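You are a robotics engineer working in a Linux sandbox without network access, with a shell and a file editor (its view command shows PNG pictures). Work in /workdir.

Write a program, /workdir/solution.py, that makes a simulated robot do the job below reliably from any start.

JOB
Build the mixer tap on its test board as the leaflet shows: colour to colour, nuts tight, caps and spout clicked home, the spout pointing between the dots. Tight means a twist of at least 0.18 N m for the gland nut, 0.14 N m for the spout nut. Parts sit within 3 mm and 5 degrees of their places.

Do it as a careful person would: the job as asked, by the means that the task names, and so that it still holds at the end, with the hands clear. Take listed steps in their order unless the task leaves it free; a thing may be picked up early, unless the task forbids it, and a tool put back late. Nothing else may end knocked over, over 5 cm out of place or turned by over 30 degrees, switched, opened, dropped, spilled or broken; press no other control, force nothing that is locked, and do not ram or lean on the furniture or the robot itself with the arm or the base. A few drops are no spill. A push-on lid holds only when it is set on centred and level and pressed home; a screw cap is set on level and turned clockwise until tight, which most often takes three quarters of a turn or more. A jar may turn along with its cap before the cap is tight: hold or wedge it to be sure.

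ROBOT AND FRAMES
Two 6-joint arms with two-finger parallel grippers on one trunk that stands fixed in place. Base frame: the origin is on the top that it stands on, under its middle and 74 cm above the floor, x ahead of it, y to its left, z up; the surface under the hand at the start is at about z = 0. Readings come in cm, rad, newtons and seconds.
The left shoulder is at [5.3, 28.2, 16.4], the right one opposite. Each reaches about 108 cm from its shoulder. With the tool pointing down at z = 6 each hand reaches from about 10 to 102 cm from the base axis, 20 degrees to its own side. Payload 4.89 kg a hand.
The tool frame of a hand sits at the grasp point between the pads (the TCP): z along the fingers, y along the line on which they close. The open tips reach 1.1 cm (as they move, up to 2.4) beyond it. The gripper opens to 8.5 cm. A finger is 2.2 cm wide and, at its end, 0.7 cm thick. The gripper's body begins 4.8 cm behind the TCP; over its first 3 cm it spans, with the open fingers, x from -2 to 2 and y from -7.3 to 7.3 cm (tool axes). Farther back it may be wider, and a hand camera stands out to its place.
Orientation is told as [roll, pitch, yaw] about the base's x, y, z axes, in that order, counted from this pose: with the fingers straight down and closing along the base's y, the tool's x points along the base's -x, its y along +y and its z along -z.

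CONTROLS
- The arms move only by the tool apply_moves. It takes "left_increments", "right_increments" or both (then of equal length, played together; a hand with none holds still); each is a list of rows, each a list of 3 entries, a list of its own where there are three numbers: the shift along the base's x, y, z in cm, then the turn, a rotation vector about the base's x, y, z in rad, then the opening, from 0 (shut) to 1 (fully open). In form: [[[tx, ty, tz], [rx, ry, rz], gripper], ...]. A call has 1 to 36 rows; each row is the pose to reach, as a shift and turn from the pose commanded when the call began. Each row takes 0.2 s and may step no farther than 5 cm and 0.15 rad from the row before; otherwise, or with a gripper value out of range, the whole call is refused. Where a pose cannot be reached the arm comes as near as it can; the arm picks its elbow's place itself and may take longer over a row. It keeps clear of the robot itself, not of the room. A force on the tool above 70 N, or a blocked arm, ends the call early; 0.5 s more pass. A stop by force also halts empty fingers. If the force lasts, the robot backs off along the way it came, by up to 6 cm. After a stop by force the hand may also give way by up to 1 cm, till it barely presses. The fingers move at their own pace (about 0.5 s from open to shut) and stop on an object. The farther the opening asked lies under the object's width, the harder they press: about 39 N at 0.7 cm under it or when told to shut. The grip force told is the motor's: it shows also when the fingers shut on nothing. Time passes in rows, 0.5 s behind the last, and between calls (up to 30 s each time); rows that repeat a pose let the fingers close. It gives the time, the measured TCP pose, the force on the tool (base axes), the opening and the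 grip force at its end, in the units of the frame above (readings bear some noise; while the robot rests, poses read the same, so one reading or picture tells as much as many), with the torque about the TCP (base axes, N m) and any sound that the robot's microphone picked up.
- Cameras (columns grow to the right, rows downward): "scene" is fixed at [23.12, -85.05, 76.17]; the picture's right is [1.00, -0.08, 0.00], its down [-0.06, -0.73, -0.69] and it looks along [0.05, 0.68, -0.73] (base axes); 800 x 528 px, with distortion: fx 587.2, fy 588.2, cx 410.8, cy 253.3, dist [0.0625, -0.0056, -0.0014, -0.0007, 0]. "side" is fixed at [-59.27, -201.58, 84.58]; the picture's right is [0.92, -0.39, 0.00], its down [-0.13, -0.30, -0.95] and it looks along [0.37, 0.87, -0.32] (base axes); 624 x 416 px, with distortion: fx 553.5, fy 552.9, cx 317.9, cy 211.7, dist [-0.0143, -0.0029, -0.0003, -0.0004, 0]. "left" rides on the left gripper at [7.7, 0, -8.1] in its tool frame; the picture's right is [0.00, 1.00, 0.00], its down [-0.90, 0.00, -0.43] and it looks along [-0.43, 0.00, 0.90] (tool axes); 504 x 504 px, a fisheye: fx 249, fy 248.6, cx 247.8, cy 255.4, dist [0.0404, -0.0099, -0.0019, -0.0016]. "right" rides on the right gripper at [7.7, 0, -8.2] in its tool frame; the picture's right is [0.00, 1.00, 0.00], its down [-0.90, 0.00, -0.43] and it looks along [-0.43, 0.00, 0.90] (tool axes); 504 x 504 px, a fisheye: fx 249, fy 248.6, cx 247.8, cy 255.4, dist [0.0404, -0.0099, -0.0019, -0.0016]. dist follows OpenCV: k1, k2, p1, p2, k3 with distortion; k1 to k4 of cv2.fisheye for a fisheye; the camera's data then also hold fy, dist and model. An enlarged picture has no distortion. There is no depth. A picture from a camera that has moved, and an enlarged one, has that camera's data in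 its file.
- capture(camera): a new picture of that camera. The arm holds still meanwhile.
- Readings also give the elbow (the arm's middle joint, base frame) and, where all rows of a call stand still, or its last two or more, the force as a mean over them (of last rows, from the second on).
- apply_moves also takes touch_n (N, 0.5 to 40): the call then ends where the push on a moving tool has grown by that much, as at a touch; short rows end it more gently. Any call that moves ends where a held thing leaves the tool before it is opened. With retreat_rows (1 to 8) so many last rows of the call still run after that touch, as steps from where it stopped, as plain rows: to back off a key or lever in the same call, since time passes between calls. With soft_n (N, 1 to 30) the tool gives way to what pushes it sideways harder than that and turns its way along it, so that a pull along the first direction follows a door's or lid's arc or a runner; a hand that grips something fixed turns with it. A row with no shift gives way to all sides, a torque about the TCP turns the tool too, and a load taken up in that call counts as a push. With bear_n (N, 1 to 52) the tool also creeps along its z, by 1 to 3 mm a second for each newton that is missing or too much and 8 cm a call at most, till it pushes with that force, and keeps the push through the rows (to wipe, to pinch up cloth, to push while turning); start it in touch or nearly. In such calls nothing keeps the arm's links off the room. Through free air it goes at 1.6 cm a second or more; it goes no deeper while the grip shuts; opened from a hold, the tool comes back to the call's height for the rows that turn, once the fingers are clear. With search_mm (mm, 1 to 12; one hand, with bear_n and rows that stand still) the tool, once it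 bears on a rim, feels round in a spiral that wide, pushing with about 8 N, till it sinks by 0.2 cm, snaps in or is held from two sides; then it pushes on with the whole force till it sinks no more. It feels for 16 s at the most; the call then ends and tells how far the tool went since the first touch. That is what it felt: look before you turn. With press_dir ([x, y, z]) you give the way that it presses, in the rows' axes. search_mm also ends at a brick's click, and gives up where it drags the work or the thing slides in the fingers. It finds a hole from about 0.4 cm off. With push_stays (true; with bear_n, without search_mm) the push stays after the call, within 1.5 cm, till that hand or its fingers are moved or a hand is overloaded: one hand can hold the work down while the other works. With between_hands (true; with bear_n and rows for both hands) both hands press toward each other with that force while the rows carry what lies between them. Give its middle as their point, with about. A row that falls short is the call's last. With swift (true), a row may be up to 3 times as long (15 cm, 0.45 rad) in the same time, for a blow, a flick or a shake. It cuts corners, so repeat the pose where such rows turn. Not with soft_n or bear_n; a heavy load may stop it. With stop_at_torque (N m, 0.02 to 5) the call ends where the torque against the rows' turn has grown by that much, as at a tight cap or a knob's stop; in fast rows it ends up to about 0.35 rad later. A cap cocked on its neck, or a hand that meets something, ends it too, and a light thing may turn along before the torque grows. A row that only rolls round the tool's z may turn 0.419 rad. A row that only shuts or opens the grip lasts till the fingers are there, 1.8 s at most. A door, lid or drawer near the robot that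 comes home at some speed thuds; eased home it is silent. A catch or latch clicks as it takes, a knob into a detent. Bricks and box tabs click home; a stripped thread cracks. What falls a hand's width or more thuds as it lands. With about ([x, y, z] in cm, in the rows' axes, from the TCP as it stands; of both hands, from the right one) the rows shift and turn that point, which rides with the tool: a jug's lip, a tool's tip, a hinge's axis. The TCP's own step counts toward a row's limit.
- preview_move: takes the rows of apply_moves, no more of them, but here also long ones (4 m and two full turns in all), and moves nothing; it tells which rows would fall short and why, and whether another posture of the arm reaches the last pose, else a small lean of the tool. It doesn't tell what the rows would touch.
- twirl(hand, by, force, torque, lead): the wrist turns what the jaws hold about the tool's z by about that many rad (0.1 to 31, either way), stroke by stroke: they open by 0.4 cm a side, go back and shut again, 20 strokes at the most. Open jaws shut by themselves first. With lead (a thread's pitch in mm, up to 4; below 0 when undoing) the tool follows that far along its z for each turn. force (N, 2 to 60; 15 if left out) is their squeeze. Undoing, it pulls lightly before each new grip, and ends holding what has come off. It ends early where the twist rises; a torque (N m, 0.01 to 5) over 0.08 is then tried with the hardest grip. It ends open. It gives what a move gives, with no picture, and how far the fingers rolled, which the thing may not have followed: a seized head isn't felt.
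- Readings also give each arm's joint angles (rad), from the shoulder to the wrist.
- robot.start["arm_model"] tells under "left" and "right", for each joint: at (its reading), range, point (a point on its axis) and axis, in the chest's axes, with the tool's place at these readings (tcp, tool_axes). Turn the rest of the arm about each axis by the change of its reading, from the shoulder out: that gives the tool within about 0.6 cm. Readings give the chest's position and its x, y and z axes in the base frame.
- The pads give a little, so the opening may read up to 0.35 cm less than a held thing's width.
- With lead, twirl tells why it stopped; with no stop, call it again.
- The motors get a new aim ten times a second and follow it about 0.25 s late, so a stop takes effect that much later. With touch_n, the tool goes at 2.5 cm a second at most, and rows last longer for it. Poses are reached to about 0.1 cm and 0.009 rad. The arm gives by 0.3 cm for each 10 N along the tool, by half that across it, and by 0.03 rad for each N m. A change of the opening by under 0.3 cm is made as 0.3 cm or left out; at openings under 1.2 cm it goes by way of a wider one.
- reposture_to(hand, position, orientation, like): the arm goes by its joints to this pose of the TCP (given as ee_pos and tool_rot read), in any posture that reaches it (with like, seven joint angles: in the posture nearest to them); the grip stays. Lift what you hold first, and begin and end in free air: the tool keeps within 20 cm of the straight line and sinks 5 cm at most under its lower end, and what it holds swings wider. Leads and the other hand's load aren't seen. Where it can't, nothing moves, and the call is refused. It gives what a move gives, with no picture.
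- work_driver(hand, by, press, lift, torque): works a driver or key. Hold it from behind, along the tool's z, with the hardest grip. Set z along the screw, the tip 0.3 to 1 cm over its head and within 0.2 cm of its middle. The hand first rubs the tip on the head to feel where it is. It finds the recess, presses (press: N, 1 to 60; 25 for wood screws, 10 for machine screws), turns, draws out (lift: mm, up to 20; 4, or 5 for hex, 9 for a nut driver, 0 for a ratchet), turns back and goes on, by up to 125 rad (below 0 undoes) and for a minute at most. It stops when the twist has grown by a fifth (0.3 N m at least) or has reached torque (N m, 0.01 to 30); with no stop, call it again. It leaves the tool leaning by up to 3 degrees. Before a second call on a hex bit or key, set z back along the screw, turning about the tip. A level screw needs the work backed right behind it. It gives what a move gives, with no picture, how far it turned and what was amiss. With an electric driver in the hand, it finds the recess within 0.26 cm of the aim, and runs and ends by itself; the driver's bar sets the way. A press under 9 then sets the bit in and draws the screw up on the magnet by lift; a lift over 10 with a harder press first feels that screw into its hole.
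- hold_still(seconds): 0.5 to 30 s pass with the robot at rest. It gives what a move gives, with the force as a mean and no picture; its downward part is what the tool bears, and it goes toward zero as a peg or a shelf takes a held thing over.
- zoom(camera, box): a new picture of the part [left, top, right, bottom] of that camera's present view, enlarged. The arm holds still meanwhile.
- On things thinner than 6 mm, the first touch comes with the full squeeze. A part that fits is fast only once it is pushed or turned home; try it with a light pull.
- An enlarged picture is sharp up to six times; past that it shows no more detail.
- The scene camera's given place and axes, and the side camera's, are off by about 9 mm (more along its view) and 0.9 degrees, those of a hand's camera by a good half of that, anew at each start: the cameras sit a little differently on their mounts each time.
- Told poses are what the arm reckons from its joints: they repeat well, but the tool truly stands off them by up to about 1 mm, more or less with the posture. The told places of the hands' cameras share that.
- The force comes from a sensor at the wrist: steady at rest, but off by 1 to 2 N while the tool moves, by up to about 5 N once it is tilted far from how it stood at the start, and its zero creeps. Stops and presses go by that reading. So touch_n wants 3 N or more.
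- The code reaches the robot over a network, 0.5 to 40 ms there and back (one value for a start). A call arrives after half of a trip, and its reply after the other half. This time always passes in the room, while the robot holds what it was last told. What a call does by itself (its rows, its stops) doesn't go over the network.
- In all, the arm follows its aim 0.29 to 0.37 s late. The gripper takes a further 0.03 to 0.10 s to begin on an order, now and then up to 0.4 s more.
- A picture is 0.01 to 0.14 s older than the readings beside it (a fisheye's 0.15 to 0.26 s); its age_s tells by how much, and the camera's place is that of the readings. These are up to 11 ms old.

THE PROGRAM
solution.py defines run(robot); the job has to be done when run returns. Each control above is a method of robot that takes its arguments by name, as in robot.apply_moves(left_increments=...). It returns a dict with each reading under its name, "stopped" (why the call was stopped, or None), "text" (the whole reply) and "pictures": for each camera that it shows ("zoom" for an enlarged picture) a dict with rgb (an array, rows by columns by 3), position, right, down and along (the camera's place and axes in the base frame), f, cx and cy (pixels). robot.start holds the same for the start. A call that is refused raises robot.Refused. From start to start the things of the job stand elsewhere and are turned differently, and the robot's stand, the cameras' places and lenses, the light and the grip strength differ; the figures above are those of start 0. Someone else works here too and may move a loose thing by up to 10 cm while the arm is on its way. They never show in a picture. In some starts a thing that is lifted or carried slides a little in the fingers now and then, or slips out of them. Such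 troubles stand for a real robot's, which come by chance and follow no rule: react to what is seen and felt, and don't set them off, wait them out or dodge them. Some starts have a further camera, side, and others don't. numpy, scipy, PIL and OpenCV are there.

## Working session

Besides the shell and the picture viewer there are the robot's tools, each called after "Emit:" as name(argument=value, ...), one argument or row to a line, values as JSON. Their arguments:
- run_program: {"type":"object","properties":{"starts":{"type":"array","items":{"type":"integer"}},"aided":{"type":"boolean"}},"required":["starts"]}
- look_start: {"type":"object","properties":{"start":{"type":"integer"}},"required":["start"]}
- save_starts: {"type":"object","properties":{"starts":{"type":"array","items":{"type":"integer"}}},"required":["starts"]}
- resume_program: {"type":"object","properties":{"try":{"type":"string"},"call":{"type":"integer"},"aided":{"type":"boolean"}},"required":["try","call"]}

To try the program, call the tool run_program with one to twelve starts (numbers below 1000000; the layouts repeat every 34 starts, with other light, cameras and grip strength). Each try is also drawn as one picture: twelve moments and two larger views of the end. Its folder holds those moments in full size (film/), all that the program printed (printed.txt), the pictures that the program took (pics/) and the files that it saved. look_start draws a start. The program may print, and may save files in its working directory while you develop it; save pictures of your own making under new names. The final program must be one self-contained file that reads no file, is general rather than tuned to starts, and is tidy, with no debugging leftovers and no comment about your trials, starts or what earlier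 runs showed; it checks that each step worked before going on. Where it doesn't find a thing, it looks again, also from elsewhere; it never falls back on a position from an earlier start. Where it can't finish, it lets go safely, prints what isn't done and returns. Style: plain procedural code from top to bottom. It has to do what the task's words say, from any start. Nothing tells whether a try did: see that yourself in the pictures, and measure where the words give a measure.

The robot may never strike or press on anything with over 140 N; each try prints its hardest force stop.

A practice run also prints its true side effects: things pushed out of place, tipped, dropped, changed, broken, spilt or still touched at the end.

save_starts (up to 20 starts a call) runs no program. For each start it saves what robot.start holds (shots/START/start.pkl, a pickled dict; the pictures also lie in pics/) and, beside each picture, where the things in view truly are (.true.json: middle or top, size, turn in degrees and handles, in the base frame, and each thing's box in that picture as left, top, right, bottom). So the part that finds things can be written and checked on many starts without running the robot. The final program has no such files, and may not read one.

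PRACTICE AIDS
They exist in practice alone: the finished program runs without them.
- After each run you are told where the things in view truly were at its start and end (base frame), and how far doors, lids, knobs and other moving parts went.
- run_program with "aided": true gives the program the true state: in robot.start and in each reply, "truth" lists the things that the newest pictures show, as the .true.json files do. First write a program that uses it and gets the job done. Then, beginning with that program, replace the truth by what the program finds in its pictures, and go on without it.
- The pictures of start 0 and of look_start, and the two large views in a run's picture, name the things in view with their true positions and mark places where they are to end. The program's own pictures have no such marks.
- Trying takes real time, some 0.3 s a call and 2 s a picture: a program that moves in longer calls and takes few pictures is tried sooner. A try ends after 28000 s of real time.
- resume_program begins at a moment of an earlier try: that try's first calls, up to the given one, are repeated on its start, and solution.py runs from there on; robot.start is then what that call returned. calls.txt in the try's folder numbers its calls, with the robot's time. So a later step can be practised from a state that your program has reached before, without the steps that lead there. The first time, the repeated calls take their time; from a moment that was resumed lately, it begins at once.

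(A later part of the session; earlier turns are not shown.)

```bash
cd /workdir && cat src/f_find.py src/f_survey.py src/g_pick.py
```

```text
# ---------------------------------------------------------------- finding things

# the circles (radius, height) by which each standing thing is first noticed from above
RINGS = {
    "board": [(1.2, 5.0), (0.5, 6.4)], "stand": [(2.62, 3.1)],
    "wall rose": [(2.8, 0.9), (1.8, 1.5), (1.3, 1.5)], "union seal": [(1.2, 0.8), (0.77, 0.8)],
    "mixer body": [(1.9, 5.3), (1.56, 6.2), (1.3, 6.2)], "cartridge": [(1.1, 3.0), (0.7, 4.4)],
    "gland nut": [(1.87, 1.5), (0.82, 1.5)], "spout bush": [(1.18, 3.1), (0.98, 3.1)],
    "spout ring": [(1.57, 0.8), (1.27, 0.8)], "spout nut": [(1.97, 2.0), (1.0, 2.0)],
    "valve cover": [(2.3, 0.9), (1.3, 2.0), (0.77, 2.0)], "cross lever": [(1.08, 1.8), (0.52, 1.8)],
    "index cap": [(0.95, 0.9)],
}
# the colours that each thing may show on circles (radius, height); the first is taken as its own
SWATCHES = {
    "board": [(0.95, 5.0, "brass"), (3.0, BOARD_TOP, "grey")], "stand": [(2.0, 3.1, "grey")],
    "wall rose": [(1.55, 1.5, "grey black")], "union seal": [(1.0, 0.8, "black")],
    "mixer body": [(1.42, 6.2, "brass wood")], "cartridge": [(1.0, 2.6, "red blue"), (0.2, 6.8, "brass wood")],
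    "gland nut": [(1.35, 1.45, "brass")], "spout bush": [(1.08, 3.1, "brass")],
    "spout ring": [(1.41, 0.7, "green")], "spout nut": [(1.5, 2.0, "grey black")],
    "valve cover": [(1.03, 2.0, "grey black")], "cross lever": [(0.8, 1.8, "grey black")],
    "index cap": [(0.7, 1.1, "red blue"), (0.25, 1.1, "red blue")],
}
# red less green and green less blue, as shares of the brightness
HUES = {"red": (0.56, 0.1), "blue": (-0.12, -0.28), "green": (-0.48, 0.42), "brass": (0.18, 0.4),
        "wood": (0.15, 0.25), "grey": (0.02, 0.05)}
GRAIN = 1 / 12  # cm for each pixel of a view from above


def colours_at(picture, pose, points):
    """The names of the colours that the picture shows at these points of a thing."""
    shades = sample(picture["rgb"], project(picture, points @ pose[1].T + pose[0])[None])[0].astype(float)
    hues = -np.diff(shades) / (shades.max(1, keepdims=True) + 10)
    names = np.array(list(HUES))[cdist(hues, list(HUES.values())).argmin(1)]
    dark = shades.max(1) < 0.5 * np.median(picture["rgb"][::8, ::8].max(2))
    return np.where((names == "grey") & dark, "black", names).tolist()


def colour_at(picture, pose, points):
    names = colours_at(picture, pose, points)
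    return max(names, key=names.count)


def band_votes(picture, pose):
    """Above zero where the mixer body shows its blue band along its x axis and its red one against it."""
    eye, votes = chain(inverse(pose), camera(picture))[0], 0
    for end in (1, -1):
        band = np.vstack([circle(1.92, z) for z in (2.4, 2.6, 2.8)])
        facing = (band * [1, 1, 0]) @ (eye - end * SPAN * X) > 1.92 ** 2
        names = np.array(colours_at(picture, pose, band + end * SPAN * X))[facing]
        votes += end * (sum(names == "blue") - sum(names == "red"))
    return votes


def ring_map(field, radius):
    """How well a circle of this radius fits about each pixel of an edge field."""
    reach = int(radius / GRAIN) + 3
    y, x = np.mgrid[-reach:reach + 1, -reach:reach + 1]
    band = np.exp(-(np.hypot(x, y) - radius / GRAIN) ** 2)
    waves = np.cos(2 * np.arctan2(y, x)), np.sin(2 * np.arctan2(y, x))
    return sum(cv2.filter2D(field[..., i] / (field[..., 2] + 20), -1, band * waves[i] / band.sum()) for i in (0, 1))


def candidates(picture, kinds):
    """Yields (kind, place) wherever the picture shows the circles of one of these kinds."""
    size = int(2.3 * picture["half"] / GRAIN)
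    corner = picture["at"][:2] - size * GRAIN / 2
    square = np.float32([(0, 0), (size, 0), (size, size), (0, size)])
    fields = {}
    for height in {z for kind in kinds for _, z in RINGS[kind]}:
        pixels = project(picture, np.c_[corner + square * GRAIN, np.full(4, height)])
        view = cv2.warpPerspective(picture["rgb"], cv2.getPerspectiveTransform(np.float32(pixels), square),
                                   (size, size), borderMode=cv2.BORDER_REPLICATE)
        fields[height] = edge_field(view, 0.8)
    for kind in kinds:
        fits = np.mean([ring_map(fields[z], radius) for radius, z in RINGS[kind]], 0)
        peaks = np.argwhere((fits == cv2.dilate(fits, np.ones((25, 25)))) & (fits > 0.33))
        for row, column in sorted(peaks, key=lambda peak: -fits[tuple(peak)])[:12]:
            yield kind, np.r_[corner + GRAIN * np.array([column, row]), 0]


def sightings(picture, kinds):
    """The things of these kinds that the picture seems to show."""
    found = []
    for kind, place in candidates(picture, kinds):
        shape, pose = SHAPES[kind], (place, EYE)
        swatches = SWATCHES[kind] + [(RINGS[kind][0][0] + 1.5, 0, "wood brass")] * (kind != "board")
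        colours = [colour_at(picture, pose, circle(radius, z)) for radius, z, _ in swatches]
        if (in_sight(picture, place + circle(*RINGS[kind][0])).mean() < 0.8
                or any(colour not in allowed for colour, (_, _, allowed) in zip(colours, swatches))):
            continue
        if len(shape) > 1:
            pose = refine(shape, spin_match(shape, pose, picture), [picture], turns=(Z,))[0]
        pose, fit = slide_match(shape, pose, picture, 0.3)
        if kind == "mixer body" and band_votes(picture, pose) < 0:
            pose = chain(pose, HALF_TURN)
        if fit > 0.55:
            found.append({"kind": kind, "shape": shape, "pose": pose, "colour": colours[0], "fit": fit,
                          "eye": camera(picture)[0], "proof": (fit - 0.4) * len(outline(shape, pose, picture)[0]) ** 0.5})
    return found


def hidden(eye, point, solids):
    """Whether the line of sight through the point down to the table meets one of the solids."""
    line = np.linspace(eye + (point - eye) * eye[2] / (eye[2] - point[2]), eye, 150)
    return bool(solids) and gaps(np.c_[line, np.full(len(line), 0.5)], solids).min() < 0


def add_things(found):
    """Adds the sightings, the surest first, that nothing already known accounts for."""
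    for thing in sorted(found, key=lambda thing: -thing["proof"]):
        solids = S["fixtures"] + [one for known in S["things"] for one in solids_of(known["shape"], known["pose"])]
        if not hidden(thing["eye"], thing["pose"][0] + RINGS[thing["kind"]][0][1] * Z, solids):
            S["things"].append(thing)


# ---------------------------------------------------------------- surveying the table

STANDPOINTS = [(34, 1.27), (44, 0.17), (55, -0.51), (62, -1.09)]  # radius and azimuth of the arm
MORE_STANDPOINTS = [(28, 2.3), (50, 1.0), (58, 0.4), (28, 0.5), (60, -0.1), (32, -0.6), (74, -0.8), (48, -1.2)]


def begin(robot):
    S.update(robot=robot, reading=robot.start, heard="", things=[], fixtures=[], board=None, leaflet=None)
    S.update({key: {} for key in ("aim", "mount", "fix", "lens", "gap", "jaws", "load", "held")})
    for hand in SIDE:
        shot = robot.start["pictures"][hand]
        S["aim"][hand] = told_pose(hand)
        S["mount"][hand] = chain(inverse(told_pose(hand)), told_camera(shot))
        S["fix"][hand] = np.zeros(3), EYE
        S["lens"][hand] = {key: shot[key] for key in ("f", "cx", "cy", "dist")}
        S["gap"][hand] = S["jaws"][hand] = finger_gap(hand)
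        S["load"][hand], S["held"][hand] = np.zeros((0, 4)), None


def known(kind):
    return [thing for thing in S["things"] if thing["kind"] == kind]


def forget(thing):
    S["things"] = [other for other in S["things"] if other is not thing]


def find_spout(hand, stands):
    """Looks for the spout on each of the things that seem to be its stand."""
    for stand in stands:
        picture = look(hand, stand["pose"][0] + 12 * Z, 15)
        pose = spin_match(SHAPES["spout"], shifted(stand["pose"], 0.35 * Z), picture)
        pose, fit = slide_match(SHAPES["spout"], refine(SHAPES["spout"], pose, [picture], turns=(Z,))[0], picture, 0.6)
        if fit > 0.33:
            S["things"] += [stand, {**stand, "kind": "spout", "shape": SHAPES["spout"], "pose": pose, "fit": fit}]
            return


def scan(hand):
    """Four pictures of the table round the point under the hand's camera."""
    eye = chain(S["aim"][hand], S["mount"][hand])[0]
    pictures = [look(hand, np.r_[eye[:2], 1] + S["aim"][hand][1] @ [x, y, 0], 14) for x in (-11, 11) for y in (-12, 12)]
    if not known("spout"):
        find_spout(hand, [stand for picture in pictures for stand in sightings(picture, ["stand"])])
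    return pictures


def note_parts(pictures):
    add_things([thing for picture in pictures for thing in sightings(picture, list(RINGS)[2:])])


def calibrate(hand, union):
    """Finds how the hand's camera sits on its mount, from views of a union on all sides. Tells whether it did."""
    azimuth = polar(hand, (union[0], DOWN))[1]
    mark, pictures = union[0] + 3.9 * Z, []
    for yaw, offset in [(-2.2, (0, 0, -15)), (-2.2, (7.8, 0, -14)), (-0.75, (4, 5, -15)), (-0.75, (0, 0, -27)),
                        (0.75, (7.8, 0, -23)), (0.75, (4, -5, -15)), (2.2, (0, 0, -15)), (2.2, (7.8, 0, -14))]:
        axes = upright(azimuth + yaw)
        if travel(hand, eye_at(hand, mark + axes @ offset, axes)):
            pictures.append(look(hand, mark, 3.8))

    def misses(guess, views):
        S["fix"][hand] = guess[:3], turn(guess[3:6])
        return np.r_[np.ravel([project(picture, np.r_[guess[6:], mark[2]]) - pixel for picture, pixel in views]),
                     guess[:3] / 2, guess[3:6] * 10]

    guess = np.r_[np.zeros(6), mark[:2]]
    for reach in (2.2, 0.3):
        views = []
        for picture in pictures:
            pose, fit = slide_match(SHAPES["union"], (np.r_[guess[6:], BOARD_TOP], EYE), picture, reach)
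            if fit > 0.35:
                views.append((picture, project(picture, refine(SHAPES["union"], pose, [picture])[0][0] + 3.9 * Z)))
        if len(views) < 5:
            return False
        guess = least_squares(misses, guess, loss="soft_l1", args=(views,)).x
        spread = misses(guess, views).std()
    mounts = [chain(inverse(picture["tool"]), camera(picture)) for picture in pictures]
    S["mount"][hand] = np.mean([mount[0] for mount in mounts], 0), mounts[0][1]
    return spread < 3


def find_board(hand, rough):
    """Measures the board from above. Its frame has the middle of the tap as origin and the dots toward -x."""
    middle = chain(rough, (-SPAN * Y, EYE))[0]
    picture = look_down_on(hand, middle + 3 * Z, 12, upright(polar(hand, (middle, DOWN))[1]))
    if picture is None:
        return
    pose = refine(SHAPES["board"], slide_match(SHAPES["board"], rough, picture, 2.0)[0], [picture], turns=(Z,))[0]
    dots = [colour_at(picture, pose, circle(0.5, 0) + dot) for dot in DOTS]
    red = (dots[0] == "red") + (dots[1] == "blue") - (dots[0] == "blue") - (dots[1] == "red")
    if red and slide_match(SHAPES["board"], pose, picture, 0.1)[1] > 0.45:
        S["board"], S["red side"] = chain(pose, (-SPAN * Y, EYE)), np.sign(red)
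        S["fixtures"] += [solid(on_board(-0.5, 0, half[2])[0], half, pose[1])
                          for half in ((5.5, 12.5, BOARD_TOP / 2), (1.2, 14.8, 0.3))] + solids_of(SHAPES["board"][:2], pose)


def on_board(x, y, z, yaw=0.0):
    return chain(S["board"], (np.array([x, y, z]), turn(yaw * Z)))


def find_leaflet(hand):
    """Measures the leaflet that stands behind the board. It and all the room behind it are kept clear of."""
    for x, y, z in ((20, 0, 54), (14, 10 * SIDE[hand], 50), (10, 18 * SIDE[hand], 46)):
        eye = on_board(x, y, z)[0]
        if not travel(hand, eye_at(hand, eye, upright(-SIDE[hand] * 0.3))):
            continue
        picture = look(hand, on_board(30, 0, 14)[0], 36)
        trials = [slide_match(SHAPES["leaflet"], on_board(24, side, 0, yaw), picture, 6)
                  for side in (-6, 6) for yaw in np.arange(-0.21, 0.22, 0.03)]
        pose = refine(SHAPES["leaflet"], max(trials, key=lambda trial: trial[1])[0], [picture], turns=(Z,))[0]
        if slide_match(SHAPES["leaflet"], pose, picture, 0.2)[1] > 0.4:
            S["leaflet"] = pose
            S["fixtures"] += [solid(pose[0] + pose[1] @ [7.4, 0, 13.3], (0.7, 21.5, 15.5), pose[1] @ turn(0.49 * Y)),
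                              solid(pose[0] + 70 * X, (50, 200, 200))]
            return


def survey():
    """Finds the board, the leaflet and the parts, and calibrates both hands' cameras. Tells whether that worked."""
    for hand in SIDE:
        rise(hand, 38 - S["aim"][hand][0][2])
        set_jaws(hand, 4)
    for hand in SIDE:
        travel(hand, swung_to(hand, 38, polar(hand, S["aim"][hand])[1] * SIDE[hand]))
        if not known("spout"):
            scan(hand)
    for hand in SIDE:
        park(OTHER[hand])
        pictures = []
        for standpoints in (STANDPOINTS, MORE_STANDPOINTS):
            for standpoint in standpoints:
                pictures += scan(hand) if travel(hand, swung_to(hand, *standpoint)) else []
            boards = [board for picture in pictures for board in sightings(picture, ["board"])]
            rough = max(boards, key=lambda board: board["proof"])["pose"] if boards else None
            if rough and calibrate(hand, shifted(rough, BOARD_TOP * Z)):
                if not S["board"]:
                    find_board(hand, rough)
                if S["board"]:
                    break
        else:
            return False
        if not S["leaflet"]:
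            find_leaflet(hand)
        note_parts(pictures)
    return True


def loose(kind, colour=None):
    return [thing for thing in known(kind) if not thing.get("fitted") and colour in (None, thing["colour"])]


# ---------------------------------------------------------------- picking up

# width: between the shut jaws; tips: height of the finger tips over the foot; shut, open: the gaps asked for;
# aside: from the part's axis to the TCP along the jaws (the soft ring is taken by its wall)
Grip = namedtuple("Grip", "width tips shut open aside", defaults=[0.0])
GRIPS = {
    "wall rose": Grip(5.6, 0.15, 4.6, 6.8), "union seal": Grip(2.2, 0.12, 2.2, 3.5),
    "mixer body": Grip(3.8, 3.0, 2.8, 5.0), "cartridge": Grip(0.8, 4.55, 0.0, 2.0),
    "gland nut": Grip(3.75, 0.25, 2.7, 4.9), "spout bush": Grip(2.36, 1.9, 1.3, 3.5),
    "spout ring": Grip(0.33, 0.35, 0.0, 1.4, 1.41), "spout nut": Grip(3.95, 0.5, 2.9, 5.1),
    "valve cover": Grip(4.55, 0.2, 3.5, 5.8), "cross lever": Grip(2.1, 0.3, 1.1, 3.3),
    "index cap": Grip(1.87, 0.25, 0.8, 3.1), "spout": Grip(1.85, 12.6, 0.0, 3.6),
}


def grasp_pose(thing, yaw, lean=0.0, offset=0.0, high=False):
    """The tool pose that takes a standing part, offset along the pads. A long part's own yaw is added."""
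    grip = GRIPS[thing["kind"]]
    yaw += heading(thing["pose"][1][:, 0]) if thing["kind"] in LONG else 0
    axes = upright(yaw) @ turn(lean * Y)
    tips = height_of(thing["shape"]) - 0.5 if high else grip.tips
    raised = 1.1 * abs(np.sin(lean)) + offset * np.sin(lean)
    return thing["pose"][0] + (tips + raised) * Z - axes @ [offset, grip.aside, tip_reach(grip.width)], axes


def hover_over(thing, grasp, extra=0.0):
    back = (height_of(thing["shape"]) - GRIPS[thing["kind"]].tips + 1.5) / -grasp[1][2, 2]
    return shifted(grasp, extra * Z - back * grasp[1][:, 2])


def manners(kind):
    """The (lean, offset, high) of the grasps that suit a part, the plainest first."""
    if kind == "spout":
        return [(0, 0, False)]
    if kind == "spout ring":  # a whole finger would wedge in it, so only its corner goes in
        return [(0.5, -1.0, False), (-0.5, 1.0, False)]
    plain = [(lean, offset, False) for lean in (0, 0.15, -0.15, 0.3, -0.3, 0.5, -0.5, 0.7, -0.7, 0.9)
             for offset in (0, 0.6, -0.6) if 1.1 * abs(np.sin(lean)) + offset * np.sin(lean) < 0.4]
    return plain + [(1.1, -0.8, False)] + [(0, 0, True)] * ("nut" in kind)


def grasp_options(hand, thing, parking):
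    """The ways (merit, (yaw, lean, offset, high)) in which this hand has room to take the thing."""
    kind, options = thing["kind"], []
    solids = obstacles(hand, [thing], parking)
    yaws = (0, PI) if kind in LONG else np.arange(32) * PI / 16
    for lean, offset, high in manners(kind):
        grasps = [grasp_pose(thing, yaw, lean, offset, high) for yaw in yaws]
        poses = grasps + [hover_over(thing, grasp, extra) for extra in (0, 5) for grasp in grasps]
        free = pose_clearance(hand, poses, GRIPS[kind].open, solids).reshape(3, -1).min(0)
        awkward = 1.5 * abs(lean) + 0.4 * abs(offset) + 0.3 * high
        options += [(min(room, 1.0) + 0.1 * room - 0.08 * abs(polar(hand, grasp)[5]) - awkward, (yaw, lean, offset, high))
                    for yaw, grasp, room in zip(yaws, grasps, free) if room > 0.1]
        if not awkward and free.max() > 2.5:
            break
    return options


def measure(thing, pictures, reach, turns=()):
    """Where a thing is, from two pictures of it: (pose, fit)."""
    shape = thing["shape"]
    first, fit = slide_match(shape, thing["pose"], pictures[0], reach)
    ray = unit(focus_of(thing)[0] - camera(pictures[0])[0])
    sideways = unit(np.cross(ray, camera(pictures[1])[0] - camera(pictures[0])[0]))
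    second, second_fit = slide_match(shape, first, pictures[1], 0.8, (ray, 0.15 * sideways))
    return refine(shape, second, pictures, EYE, turns + (Z,) * (thing["kind"] in LONG))[0], min(fit, second_fit)


def shut_on(hand, kind):
    """Shuts the jaws on a part; on the soft seal so that it is held and yet stays round."""
    for _ in range(8):
        set_jaws(hand, GRIPS[kind].shut)
        if kind != "union seal" or abs(finger_gap(hand) - GRIPS[kind].shut) < 0.06:
            return
        set_jaws(hand, GRIPS[kind].width + 0.6)
    set_jaws(hand, GRIPS[kind].shut)


def holding(hand):
    return finger_gap(hand) > 0.15 and S["reading"][hand + "_grip_force"] > 0.5


def take_hold(hand, thing):
    """Notes that the thing rides with the hand from now on."""
    thing["taken at"], thing["hold"] = S["aim"][hand], chain(inverse(S["aim"][hand]), thing["pose"])
    S["held"][hand] = thing
    S["load"][hand] = balls_of(solids_of(thing["shape"], thing["hold"]))


def let_go(hand, thing):
    """Opens the jaws and lifts them clear of the thing."""
    grip = GRIPS[thing["kind"]]
    thing["pose"] = chain(told_pose(hand), thing["hold"])
    set_jaws(hand, finger_gap(hand) + grip.open - grip.width)
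    S["held"][hand], S["load"][hand] = None, np.zeros((0, 4))
    straight(hand, hover_over(thing, S["aim"][hand]), 0.7)


def hold_seen(hand, thing):
    """How the thing sits between the fingers, by a picture: (pose in the tool frame, fit)."""
    tool = S["aim"][hand]
    pose, shape = chain(tool, thing["hold"]), thing["shape"]
    if thing["kind"] == "spout":
        collar, pivot = pose[0] + 3 * pose[1][:, 2], pose[0] + 14.3 * pose[1][:, 2]
        picture = look(hand, collar, 4)
        seen, fit = slide_match(shape[:2], pose, picture, 2, tool[1].T)
        shift = refine(shape[:2], seen, [picture], tool[1].T[:2])[0][0] - pose[0]
        swing = turn(np.cross(unit(collar - pivot), unit(collar + shift - pivot)))
        return chain(inverse(tool), (pivot + swing @ (pose[0] - pivot), swing @ pose[1])), fit
    picture = look(hand, *focus_of({**thing, "pose": pose}))
    plane = unit(np.cross(tool[1][:, 1], Z)), 0.3 * tool[1][:, 1]
    if thing["kind"] == "spout ring":
        pose, fit = slide_match(shape, pose, picture, 0.4, plane)
    else:
        pose, fit = max((slide_match(shape, shifted(pose, -sunk * Z), picture, 0.5, plane) for sunk in (0, 0.4, 0.8, 1.2)),
                        key=lambda match: match[1])
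        turns = (tool[1][:, 1],) + (pose[1][:, 2],) * (thing["kind"] in LONG)
        pose = refine(shape, pose, [picture], EYE, turns, (8, 5, 3, 2))[0]
    place, axes = chain(inverse(tool), pose)
    return (np.r_[place[0], thing["hold"][0][1], place[2]], axes), fit


def pick(hand, thing, way):
    """Measures the thing closely, takes it and lifts it. Tells whether that worked."""
    kind, grip, floor = thing["kind"], GRIPS[thing["kind"]], thing["pose"][0][2]
    above = look_down_on(hand, *focus_of(thing), grasp_pose(thing, *way)[1])
    if above is None:
        return False
    pose, fit = slide_match(thing["shape"], thing["pose"], above, 1.5)
    if fit < 0.35:
        return False
    thing["pose"] = refine(thing["shape"], pose, [above], turns=(Z,) * (kind in LONG))[0]
    if not travel(hand, hover_over(thing, grasp_pose(thing, *way))):
        return False
    aslant = look(hand, *focus_of(thing))
    pose, fit = measure(thing, [above, aslant], 0.2, (thing["pose"][1][:, 1],) * (kind == "spout"))
    if fit < 0.3 or abs(pose[0][2] - floor) > (1.0 if kind == "spout" else 0.35):
        return False
    thing["pose"] = np.r_[pose[0][:2], floor], pose[1]
    if kind == "mixer body" and band_votes(aslant, pose) + band_votes(above, pose) <= 0:
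        thing["pose"] = chain(thing["pose"], HALF_TURN)
        return False
    grasp = grasp_pose(thing, *way)
    hover = hover_over(thing, grasp)
    straight(hand, hover)
    if not straight(hand, grasp, 0.4, touch_n=5):
        straight(hand, hover)
        return False
    shut_on(hand, kind)
    take_hold(hand, thing)
    if not holding(hand) or abs(finger_gap(hand) - grip.width) > 0.3:
        let_go(hand, thing)
        return False
    thing["first seen"] = thing["hold"] if kind in ("spout", "spout ring") else hold_seen(hand, thing)[0]
    straight(hand, shifted(grasp, 4.5 * pose[1][:, 2]) if kind == "spout" else hover, 0.7)
    return True


def set_down(hand, pose):
    if not straight(hand, pose, 0.3, touch_n=5) and holding(hand):
        push(hand, pose[0][2] + 0.3, 10)


def put_back(hand, thing):
    """Sets the held thing down where it was taken from, unless it has slipped out."""
    if holding(hand) and travel(hand, shifted(thing["taken at"], 5 * Z)):
        set_down(hand, thing["taken at"])
    let_go(hand, thing)
```

```bash
cd /workdir && cat src/g_recover.py src/h_build.py src/i_run.py
```

```text
# ---------------------------------------------------------------- parts that have been moved, or have fallen

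# where a part that isn't upright is taken from the side: its width there and the height of that on its axis
WAISTS = {
    "wall rose": (5.5, 0.7), "union seal": (2.0, 0.55), "mixer body": (3.2, 5.8), "cartridge": (2.2, 2.2),
    "gland nut": (3.75, 1.0), "spout bush": (2.36, 1.7), "spout ring": (2.5, 0.55), "spout nut": (3.95, 1.3),
    "valve cover": (4.55, 0.8), "cross lever": (6.8, 1.0), "index cap": (1.87, 0.65), "spout": (1.85, 11.0),
}


def oddities(picture):
    """The places where the picture shows something that nothing known accounts for, the plainest first."""
    field = edges_of(picture, 1.5)
    field = field / (field[..., 2:] + 40)
    for thing in S["things"]:
        for piece in thing["shape"]:
            origin, axes = chain(thing["pose"], piece["pose"])
            hull = np.vstack([circle(r + 0.35, z) for r, z in piece["profile"]]) @ axes.T + origin
            cv2.fillConvexPoly(field, cv2.convexHull(np.int32(np.clip(project(picture, hull), -9999, 9999))), 0)
    eye, axes = camera(picture)
    mean = cv2.GaussianBlur(field, (0, 0), picture["f"] / length(picture["at"] - eye))
    corners = mean[..., 2] - length(mean[..., :2])
    peaks = np.argwhere((corners == cv2.dilate(corners, np.ones((45, 45)))) & (corners > 0.025))
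    solids = [one for one in obstacles(picture["hand"], S["things"]) if one[2] > BOARD_TOP]
    places = []
    for row, column in sorted(peaks, key=lambda peak: -corners[tuple(peak)]):
        ray = axes @ np.r_[([column, row] - picture["centre"]) / picture["f"], 1]
        place = eye + ray * (1 - eye[2]) / ray[2]
        if length(place - picture["at"]) < 24 and in_sight(picture, place + circle(1, 0)).all() and not hidden(eye, place, solids):
            places.append(place)
    return sorted(places, key=floor_at)


def floor_at(place):
    return BOARD_TOP if gaps(np.r_[place[:2], 1, 0][None], S["fixtures"][:1])[0] <= 0 else 0.0


def postures(kind):
    """The axes of the ways in which a part may come to lie."""
    if kind in LONG:
        tilts, steps, about = (0, PI / 2, -PI / 2 if kind == "spout" else PI), 72, X
    else:
        tilts, steps, about = np.arange(4 if kind in EITHER_WAY_UP else 7) * PI / 6, 24, Y
    return [turn(2 * PI * step / steps * Z) @ turn(angle * about) for angle in tilts
            for step in range(steps if kind in LONG or np.sin(angle) > 0.1 else 1)]


def evidence(shape, pose, pictures):
    """How well the pictures bear out this pose: (the fit summed along the outlines, the mean fit)."""
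    fits = np.array([slide_match(shape, pose, picture, 0.03)[1] for picture in pictures])
    return (fits - 0.35) @ [len(outline(shape, pose, picture)[0]) ** 0.5 for picture in pictures], fits.mean()


def best_pose(kind, guesses, pictures):
    """The pose that fits all pictures best, from these guesses and the same turned over: (evidence, pose)."""
    shape, trials = SHAPES[kind], []
    over = 2 * middle_of(shape) * Z, turn(PI * X)
    for guess in guesses + [chain(guess, over) for guess in guesses if kind not in EITHER_WAY_UP]:
        pose = refine(shape, guess, pictures, EYE, EYE, (16, 10, 5, 3))[0]
        for pose in (pose, refine(shape, guess, pictures, turns=(Z,))[0]):
            trials.append((evidence(shape, pose, pictures), pose))
    return max(trials, key=lambda trial: trial[0])


def examine(hand, kind, colour, place):
    """Looks closely for a part at this place, however it lies, and notes it. Tells whether it is there."""
    shape, place = SHAPES[kind], np.r_[place[:2], floor_at(place)]
    size = max(radius_of(kind), height_of(shape) / 2)
    pictures = views_of(hand, place + Z, 1.6 * size + 2, 3)
    if len(pictures) < 2:
        return False
    matches = [slide_match(shape, resting(shape, axes, place), pictures[0], 0.8 * size + 0.8) for axes in postures(kind)]
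    matches.sort(key=lambda match: (0.25 - match[1]) * len(outline(shape, match[0], pictures[0], 0.3)[0]) ** 0.5)
    (_, fit), pose = best_pose(kind, [pose for pose, _ in matches[:5]], pictures)
    inner = 0.88 * outline(shape, pose, pictures[0])[0] + 0.12 * middle_of(shape)
    colours = colours_at(pictures[0], pose, inner) if fit > 0.45 else ["none"]
    own = [name for name in colours if name in (colour or SWATCHES[kind][0][2] + " grey" * (kind in LONG))]
    thing = {"kind": kind, "shape": shape, "pose": pose, "colour": colour, "fit": fit}
    place = place_of(thing)
    if len(own) < 0.2 * len(colours) or any(length(place_of(other) - place) < 0.8 for other in known(kind)):
        return False
    if kind in EITHER_WAY_UP and tilt(pose) > PI / 2:
        thing["pose"] = resting(shape, pose[1] @ turn(PI * X), place)
    if tilt(thing["pose"]) < 0.1:
        thing["pose"] = resting(shape, turn(heading(pose[1][:, 0]) * Z), np.r_[place[:2], floor_at(place)])
    S["things"].append(thing)
    return True


def spot_part(hand, kind, colour, pictures, tried):
    """Examines the places not yet tried at which the pictures may show the part. Tells whether it was at one."""
    places = [place_of(thing) for picture in pictures for thing in sightings(picture, [kind] * (kind in RINGS))
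              if all(length(place_of(other) - place_of(thing)) > 1.5 for other in S["things"])]
    for place in places + [place for picture in pictures for place in oddities(picture)[:5]]:
        if all(length((place - other)[:2]) > 1.5 for other in tried):
            tried.append(place)
            if examine(hand, kind, colour, place):
                return True
    return False


def look_round(hand, thing, origin):
    """Looks for a part round the place where it was last known and along the way that it came from its origin."""
    forget(thing)
    kind, last, tried = thing["kind"], place_of(thing), []
    colour = thing["colour"] if thing["colour"] in ("red", "blue") else None
    set_jaws(hand, 4)
    for place in [last, origin, (last + origin) / 2, *(last + circle(16, 0)[::4])]:
        for picture in views_of(hand, np.r_[place[:2], 1], 15, 1):
            if spot_part(hand, kind, colour, [picture], tried):
                return


def search(kind, colour):
    """Looks all over the table for a part, with both hands' cameras. Tells whether it turned up."""
    tried = []
    for standpoints in (STANDPOINTS, MORE_STANDPOINTS):
        for hand in SIDE:
            park(OTHER[hand])
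            for standpoint in standpoints:
                if travel(hand, swung_to(hand, *standpoint)) and spot_part(hand, kind, colour, scan(hand), tried):
                    return True
    return False


def side_grasps(thing, angle):
    """Grasps (merit, tool pose, the part's new axes) in which the part can be set down tilted by only this angle."""
    kind, pose, grasps = thing["kind"], thing["pose"], []
    width, waist = WAISTS[kind]
    spins = [heading(-pose[1][2])] if tilt(pose) < 3 else np.arange(12) * PI / 6
    if kind in LONG:
        spins = [spin for spin in (PI / 2, -PI / 2) if spin * pose[1][2, 1] < 0.15]
    offset, depth = np.mgrid[-1:1.01:0.1, 0:1.3:0.05].reshape(2, -1, 1)
    for spin in spins:
        goal = resting(thing["shape"], turn(angle * Y) @ turn(-spin * Z), np.zeros(3))
        floors = (pose, place_of(thing)[2]), (goal, 5.25 * (kind == "mixer body" and angle == 0))
        for axes in [upright(spin + flip) @ turn(lean * Y) for flip in (0, PI) for lean in np.arange(-PI, PI, PI / 24)]:
            tips = waist * Z - offset * axes[:, 0] + depth * axes[:, 2]
            margin = np.minimum(1.1 - abs(offset), depth)[:, 0]
            for (origin, turned_to), floor in floors:
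                up = turned_to[2] @ axes
                height = origin[2] + tips @ turned_to[2] - abs(up[:2]) @ [1.1, width / 2 + 1] - floor
                margin[(height < 0.12) | (up[2] > -0.36)] = -1
            if margin.max() >= 0:
                tcp = tips[margin.argmax()] - tip_reach(width) * axes[:, 2]
                grasps.append((margin.max(), chain(pose, (tcp, axes)), goal[1]))
    return grasps


def free_spots(thing):
    """The places on the table with most room round them."""
    spots = np.mgrid[16:46:3, -54:55:3, 0:1].reshape(3, -1).T.astype(float)
    solids = [one for one in obstacles("left", [thing]) if one[2] < 15]
    merits = gaps(np.c_[spots + 2 * Z, np.full(len(spots), 10)], solids) - 0.04 * length(spots - thing["pose"][0])
    chosen = []
    for spot in spots[np.argsort(0.05 * np.maximum(abs(spots[:, 1]), 25) - merits)]:
        if all(length(spot - other) > 5 for other in chosen):
            chosen.append(spot)
    return chosen[:8]


def shifts_of(hand, thing, angle, parking, opening):
    """Yields (tool pose to take it, tool pose to set it down) that bring the part to a free spot at this tilt."""
    solids, spots = obstacles(hand, [thing], parking), free_spots(thing)
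    if tilt(thing["pose"]) < 0.1:
        grasps = [(merit, grasp_pose(thing, *way), EYE) for merit, way in grasp_options(hand, thing, parking)]
    else:
        grasps = side_grasps(thing, angle)
    for _, grasp, axes in sorted(grasps, key=lambda option: -option[0]):
        if pose_clearance(hand, [grasp, hover_over(thing, grasp)], opening, solids).min() < 0.1:
            continue
        hold = chain(inverse(grasp), thing["pose"])
        load = balls_of(solids_of(thing["shape"], hold))
        goals = [chain(resting(thing["shape"], turn(k * PI / 6 * Z) @ axes, spot), inverse(hold))
                 for spot in spots for k in range(12)]
        room = np.minimum(pose_clearance(hand, goals, opening, solids),
                          [gaps(np.c_[load[:, :3] @ goal[1].T + goal[0], load[:, 3]], solids).min() for goal in goals])
        merits = np.minimum(room, 1.5) - 0.004 * np.arange(len(goals)) - [0.1 * abs(polar(hand, goal)[5]) for goal in goals]
        if room[merits.argmax()] > 0.4:
            yield grasp, goals[merits.argmax()]


def carry_over(hand, thing, grasp, goal, shut):
    """Takes the part in this grasp and sets it down at the goal."""
    if not travel(hand, hover_over(thing, grasp)):
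        return
    pose, fit = slide_match(thing["shape"], thing["pose"], look(hand, *focus_of(thing)), 0.3)
    grasp, thing["pose"] = shifted(grasp, pose[0] - thing["pose"][0]), pose
    if fit < 0.25 or not straight(hand, grasp, 0.4, touch_n=5):
        straight(hand, hover_over(thing, grasp))
        return
    set_jaws(hand, shut)
    take_hold(hand, thing)
    if holding(hand) and straight(hand, hover_over(thing, grasp), 0.7) and travel(hand, shifted(goal, 2 * Z)):
        set_down(hand, goal)
        let_go(hand, thing)
    else:
        put_back(hand, thing)


def move_aside(thing):
    """Moves a part to a free spot, turning it as near upright as one grasp allows. Tells whether there was a way."""
    kind, origin = thing["kind"], place_of(thing)
    width = WAISTS[kind][0]
    opening, shut = width + 1.2, width - 0.7 * (kind not in SOFT)
    if tilt(thing["pose"]) < 0.1:
        opening, shut = GRIPS[kind].open, GRIPS[kind].shut
    for angle in np.arange(0, tilt(thing["pose"]) + 0.4, PI / 2):
        for hand in sorted(SIDE, key=lambda hand: length(S["aim"][hand][0] - origin)):
            for parking in parkings(OTHER[hand]):
                for grasp, goal in islice(shifts_of(hand, thing, angle, parking, opening), 4):
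                    set_jaws(hand, opening)
                    if park(OTHER[hand], [parking]) and way_to(hand, hover_over(thing, grasp), grasp):
                        carry_over(hand, thing, grasp, goal, shut)
                        look_round(hand, thing, origin)
                        return True
    return False


def make_room(things):
    """Stands one of these parts where it can be taken, or else moves a neighbour that is in the way."""
    near = [other for other in S["things"] if other["kind"] in GRIPS and other["kind"] != "spout" and not other.get("fitted")
            and 0 < length(place_of(other) - place_of(things[0])) < 14 + radius_of(other["kind"])]
    near.sort(key=lambda other: length(place_of(other) - place_of(things[0])) - height_of(other["shape"]))
    return any(move_aside(thing) for thing in things + near if thing["kind"] != "spout")


# ---------------------------------------------------------------- fitting a part

# over, base: the shape that marks the part's place, and the height of its foot; the rest are heights of the part's
# foot: entry where it meets the tap, caught where it can no longer fall off, seat where it ends.
# fingers, press: the gap and the force with which the finger tips press it home.
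Place = namedtuple("Place", "over base entry caught seat fingers press")
PLACES = {
    "wall rose": Place("union", BOARD_TOP, 6.4, 2.1, 1.8, 2.9, 15),
    "union seal": Place("union", BOARD_TOP, 6.4, 6.2, 5.0, 1.6, 25),
    "mixer body": Place("union", BOARD_TOP, 6.4, 3.9, 3.6, 1.4, 30),
    "cartridge": Place("end column", 3.6, 9.8, 9.58, 7.0, 0.0, 45),
    "gland nut": Place("end column", 3.6, 14.0, 9.9, 9.2, None, None),
    "spout bush": Place("middle column", 3.6, 9.8, 9.62, 7.4, 1.0, 45),
    "spout ring": Place("spout bush", 7.4, 10.6, 10.42, 9.8, 2.5, 15),
    "spout nut": Place("spout bush", 7.4, 10.6, 9.9, 9.2, None, None),
    "valve cover": Place("gland nut", 9.2, 14.0, 9.8, 9.5, 1.6, 15),
    "cross lever": Place("stem", 7.0, 14.0, 11.8, 11.5, 1.1, 15),
    "index cap": Place("stem", 7.0, 14.0, 13.75, 13.4, 0.0, 55),
    "spout": Place("spout nut", 9.2, 11.2, 8.6, 8.17, None, None),
}
# the leaflet's order: each part, its side (red 1, middle 0, blue -1) and, where it matters, its colour
STEPS = [
    ("wall rose", 1, None), ("wall rose", -1, None), ("union seal", 1, None), ("union seal", -1, None),
    ("mixer body", 0, None), ("cartridge", 1, "red"), ("cartridge", -1, "blue"),
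    ("gland nut", 1, None), ("gland nut", -1, None), ("spout bush", 0, None), ("spout ring", 0, None),
    ("spout nut", 0, None), ("valve cover", 1, None), ("valve cover", -1, None),
    ("cross lever", 1, None), ("cross lever", -1, None), ("index cap", 1, "red"), ("index cap", -1, "blue"),
    ("spout", 0, None),
]
STEEPEST = {"mixer body": 0.3, "union seal": 0.3, "index cap": 0.3, "cartridge": 0.3}  # lean of the hand at fitting
PUSH_FITS = ("union seal", "cartridge", "spout bush")
CLICKING = ("index cap", "spout")
TWISTS = {"gland nut": 0.3, "spout nut": 0.25}  # N m, safely over what counts as tight


def planned_seat(kind, side):
    yaw = PI if kind == "spout" else -S["red side"] * PI / 2
    return on_board(0, side * S["red side"] * SPAN, PLACES[kind].seat, yaw)


def tool_for(seat, hold, height):
    """The tool pose that has the held part over its seat, with its foot at this height."""
    return chain((np.r_[seat[0][:2], height], seat[1]), inverse(hold))


def best_spin(hand, kind, seat, hold, parking):
    """The turn of the part about its axis that leaves the hand most room at the seat; None if none does."""
    count = {"mixer body": 1, "spout": 1, "cross lever": 2}.get(kind, 24)
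    spins = [(np.zeros(3), turn(2 * PI * k / count * Z)) for k in range(count)]
    tools = [tool_for(chain(seat, spin), hold, z) for z in (PLACES[kind].caught, PLACES[kind].entry + 2) for spin in spins]
    free = pose_clearance(hand, tools, GRIPS[kind].open, obstacles(hand, on_axis(seat), parking)).reshape(2, -1).min(0)
    merits = [min(room, 2) - 0.3 * abs(polar(hand, tool)[5]) - 9 * (room < 0.1) for room, tool in zip(free, tools)]
    return spins[np.argmax(merits)] if free.max() >= 0.1 else None


def on_axis(seat):
    """The body and the parts that are fitted on the same axis as this seat."""
    return [thing for thing in S["things"] if thing.get("fitted")
            and (thing["kind"] == "mixer body" or length((thing["pose"][0] - seat[0])[:2]) < 1)]


def spin_to_carry(hand, thing, grasp, seat, parking):
    """The best spin at the seat for a thing in this grasp; None if there is no way to carry it there."""
    kind, hold = thing["kind"], chain(inverse(grasp), thing["pose"])
    spin = best_spin(hand, kind, seat, hold, parking)
    if not spin:
        return None
    S["load"][hand] = balls_of(solids_of(thing["shape"], hold)) + [0, 0, 0, 0.25]
    goal = tool_for(chain(seat, spin), hold, PLACES[kind].entry + 1.5)
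    route = next(routes(hand, hover_over(thing, grasp), goal, GRIPS[kind].width, obstacles(hand, [thing], parking)), None)
    S["load"][hand] = np.zeros((0, 4))
    return spin if route else None


def choose(things, seat, failed):
    """The easiest of these things to fetch: (thing, hand, way to grasp it, spin at the seat), or None.
    Parks the other arm to suit. Ways like those that have failed count as harder."""
    options = []
    for hand in SIDE:
        away = length(S["aim"][hand][0] - seat[0]) > length(S["aim"][OTHER[hand]][0] - seat[0])
        for rank, parking in enumerate(parkings(OTHER[hand])):
            ways = [(merit, thing, way) for thing in things for merit, way in grasp_options(hand, thing, parking)
                    if abs(way[1]) <= STEEPEST.get(thing["kind"], 0.5)]
            for merit, thing, way in ways:
                doubt = sum(0.15 + 0.3 * (abs(wrap(way[0] - yaw)) < 0.5) for other, yaw in failed if other == hand)
                options.append((merit - 0.25 * away - 0.05 * rank - doubt + min(thing["fit"], 0.7), thing, hand, way, parking))
            if max([merit for merit, _, _ in ways], default=0) > 1 and not failed:
                break
    for _, thing, hand, way, parking in sorted(options, key=lambda option: -option[0])[:200]:
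        grasp = grasp_pose(thing, *way)
        spin = spin_to_carry(hand, thing, grasp, seat, parking)
        if spin and park(OTHER[hand], [parking]):
            if S["jaws"][hand] != GRIPS[thing["kind"]].open:
                set_jaws(hand, GRIPS[thing["kind"]].open)
            if way_to(hand, hover_over(thing, grasp), grasp):
                return thing, hand, way, spin
    return None


def measured_seat(hand, kind, seat, axes):
    """The seat as close pictures of the tap show it; None if they don't."""
    place, found = PLACES[kind], []
    for along in (SPAN, -SPAN) if kind == "mixer body" else (0,):
        shape, foot = SHAPES[place.over], np.r_[seat[0][:2], place.base] + along * seat[1][:, 0]
        picture = look_down_on(hand, foot + height_of(shape) * Z, 2.7, axes)
        if picture is None:
            return None
        pose, fit = slide_match(shape, (foot, EYE), picture, 0.5)
        if fit < 0.3:
            return None
        found.append(refine(shape, pose, [picture])[0][0])
    axes = turn(heading(found[0] - found[1]) * Z) if len(found) > 1 else seat[1]
    return np.r_[np.mean(found, 0)[:2], place.seat], axes


def still_held(hand, thing):
    """Checks that the thing is in the fingers, and notes it if a picture shows that it has slid there."""
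    seen, fit = hold_seen(hand, thing)
    if not holding(hand) or fit < 0.2:
        return holding(hand) and thing["kind"] in SOFT
    hold = chain(chain(seen, inverse(thing["first seen"])), thing["hold"])
    sight, up = unit(hold[0] - S["mount"][hand][0]), S["aim"][hand][1][2]
    slide, swing = np.cross(hold[0] - thing["hold"][0], sight), length(rotvec(hold[1] @ thing["hold"][1].T))
    if swing > 0.04 or thing["kind"] in ("spout", "spout ring") or (abs(up @ sight) > 0.93 and length(slide) > 0.07):
        thing["hold"] = hold
    elif length(slide) > 0.07:
        sunk = slide[1] / np.cross(-up, sight)[1]
        thing["hold"] = shifted(thing["hold"], -sunk * up) if sunk > 0 else hold
    return True


def set_on(hand, thing, seat):
    """Lowers the held part onto the tap, feeling round till it is caught there. Tells whether it is."""
    place = PLACES[thing["kind"]]
    lowest = 5.7 if thing["kind"] == "union seal" else place.seat - 0.3
    height = place.entry
    for offset in [np.zeros(3), *circle(0.12, 0)[::4], *circle(0.25, 0)[2::4]]:
        aim = shifted(seat, offset)
        straight(hand, tool_for(aim, thing["hold"], height + 0.3), 0.7)
        straight(hand, tool_for(aim, thing["hold"], lowest), 0.15, touch_n=4)
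        height = chain(told_pose(hand), thing["hold"])[0][2]
        if height > place.caught:
            height = place.caught - 0.15 + push(hand, tool_for(aim, thing["hold"], place.caught - 0.15)[0][2], 10)
        if height <= place.caught:
            return True
        straight(hand, tool_for(aim, thing["hold"], height + 0.3), 0.3)
    straight(hand, tool_for(seat, thing["hold"], place.entry + 1.5), 0.5)
    return False


def tighten(hand, thing, seat):
    """Screws the nut on till the twist has risen to what it needs. Tells whether it did."""
    if length(thing["hold"][0][:2]) > 0.15 or thing["hold"][1][2, 2] > -0.999:
        let_go(hand, thing)
        grasp = grasp_pose(thing, polar(hand, S["aim"][hand])[1])
        if not (travel(hand, hover_over(thing, grasp, 3)) and straight(hand, grasp, 0.4, touch_n=5)):
            return False
        set_jaws(hand, GRIPS[thing["kind"]].shut)
        take_hold(hand, thing)
    rise(hand, -0.1)
    tight = False
    for _ in range(3):
        stop = act("twirl", hand=hand, by=24, force=20, torque=TWISTS[thing["kind"]], lead=1.5)["stopped"]
        tight = "rose to the torque" in (stop or "")
        if tight:
            break
    S["aim"][hand], S["jaws"][hand] = told_pose(hand), finger_gap(hand)
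    return tight


def press_home(hand, thing, seat):
    """Presses on the part with the finger tips. Tells whether they came down to where its top belongs."""
    place = PLACES[thing["kind"]]
    top = np.r_[seat[0][:2], place.seat + height_of(thing["shape"]) + tip_reach(place.fingers)]
    pose = top, upright(heading(-S["aim"][hand][1][:, 0]))
    set_jaws(hand, place.fingers)
    if not travel(hand, shifted(pose, (place.entry - place.seat + 1.5) * Z)):
        return False
    hover = S["aim"][hand]
    straight(hand, pose, 0.2, touch_n=3)
    short = push(hand, top[2], place.press)
    straight(hand, hover, 1.0)
    return abs(short) < 0.2


def seated(hand, thing, seat):
    """Measures the fitted part from two sides and tells whether it is at its seat."""
    expected = {**thing, "pose": seat}
    pictures = views_of(hand, *focus_of(expected), 2)
    if len(pictures) < 2:
        return False
    pose, fit = measure(expected, pictures, 0.4)
    turned_by = length(rotvec(pose[1] @ seat[1].T))
    return fit > 0.3 and length(pose[0] - seat[0]) < (0.8 if thing["kind"] == "spout" else 0.27) and turned_by < 0.07


def fit_part(hand, thing, seat):
    """Carries the held part to its seat, fixes it there and lets go. Tells whether it sits as it should."""
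    kind, place = thing["kind"], PLACES[thing["kind"]]
    if not (holding(hand) and travel(hand, tool_for(seat, thing["hold"], place.entry + 1.5))
            and still_held(hand, thing) and set_on(hand, thing, seat)):
        put_back(hand, thing)
        return False
    S["heard"], fixed = "", True
    if kind in TWISTS:
        fixed = tighten(hand, thing, seat)
    elif kind in PUSH_FITS[1:] + CLICKING:
        push(hand, tool_for(seat, thing["hold"], place.seat - 2 * (kind == "spout"))[0][2], 56 if kind == "spout" else 20)
    let_go(hand, thing)
    if kind in PUSH_FITS or kind == "index cap":
        fixed = press_home(hand, thing, seat)
    if kind in CLICKING:
        fixed = "snap" in S["heard"]
    return fixed and (seated(hand, thing, seat) or bool(place.press and press_home(hand, thing, seat) and seated(hand, thing, seat)))


def do_step(kind, side, colour):
    """Fetches a part and fits it, starting over where that goes wrong. Tells whether it is fitted."""
    planned, failed = planned_seat(kind, side), []
    for _ in range(12):
        if not (loose(kind, colour) or search(kind, colour)):
            return False
        choice = choose([thing for thing in loose(kind, colour) if tilt(thing["pose"]) < 0.1], planned, failed)
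        if choice is None:
            if not make_room(loose(kind, colour)):
                return False
            continue
        thing, hand, way, spin = choice
        hold, origin = chain(inverse(grasp_pose(thing, *way)), thing["pose"]), place_of(thing)
        seat = measured_seat(hand, kind, planned, upright(heading(-tool_for(chain(planned, spin), hold, 0)[1][:, 0])))
        if seat and pick(hand, thing, way) and fit_part(hand, thing, chain(seat, spin)):
            thing.update(pose=seat, fitted=True)
            return True
        failed.append((hand, way[0]))
        look_round(hand, thing, origin)
    return False




def run(robot):
    begin(robot)
    done = 0
    if survey():
        while done < len(STEPS) and do_step(*STEPS[done]):
            done += 1
    for hand in SIDE:
        park(hand)
    if done < len(STEPS):
        print("Not fitted:", ", ".join(kind for kind, _, _ in STEPS[done:]))
    else:
        print("The tap is built.")
```

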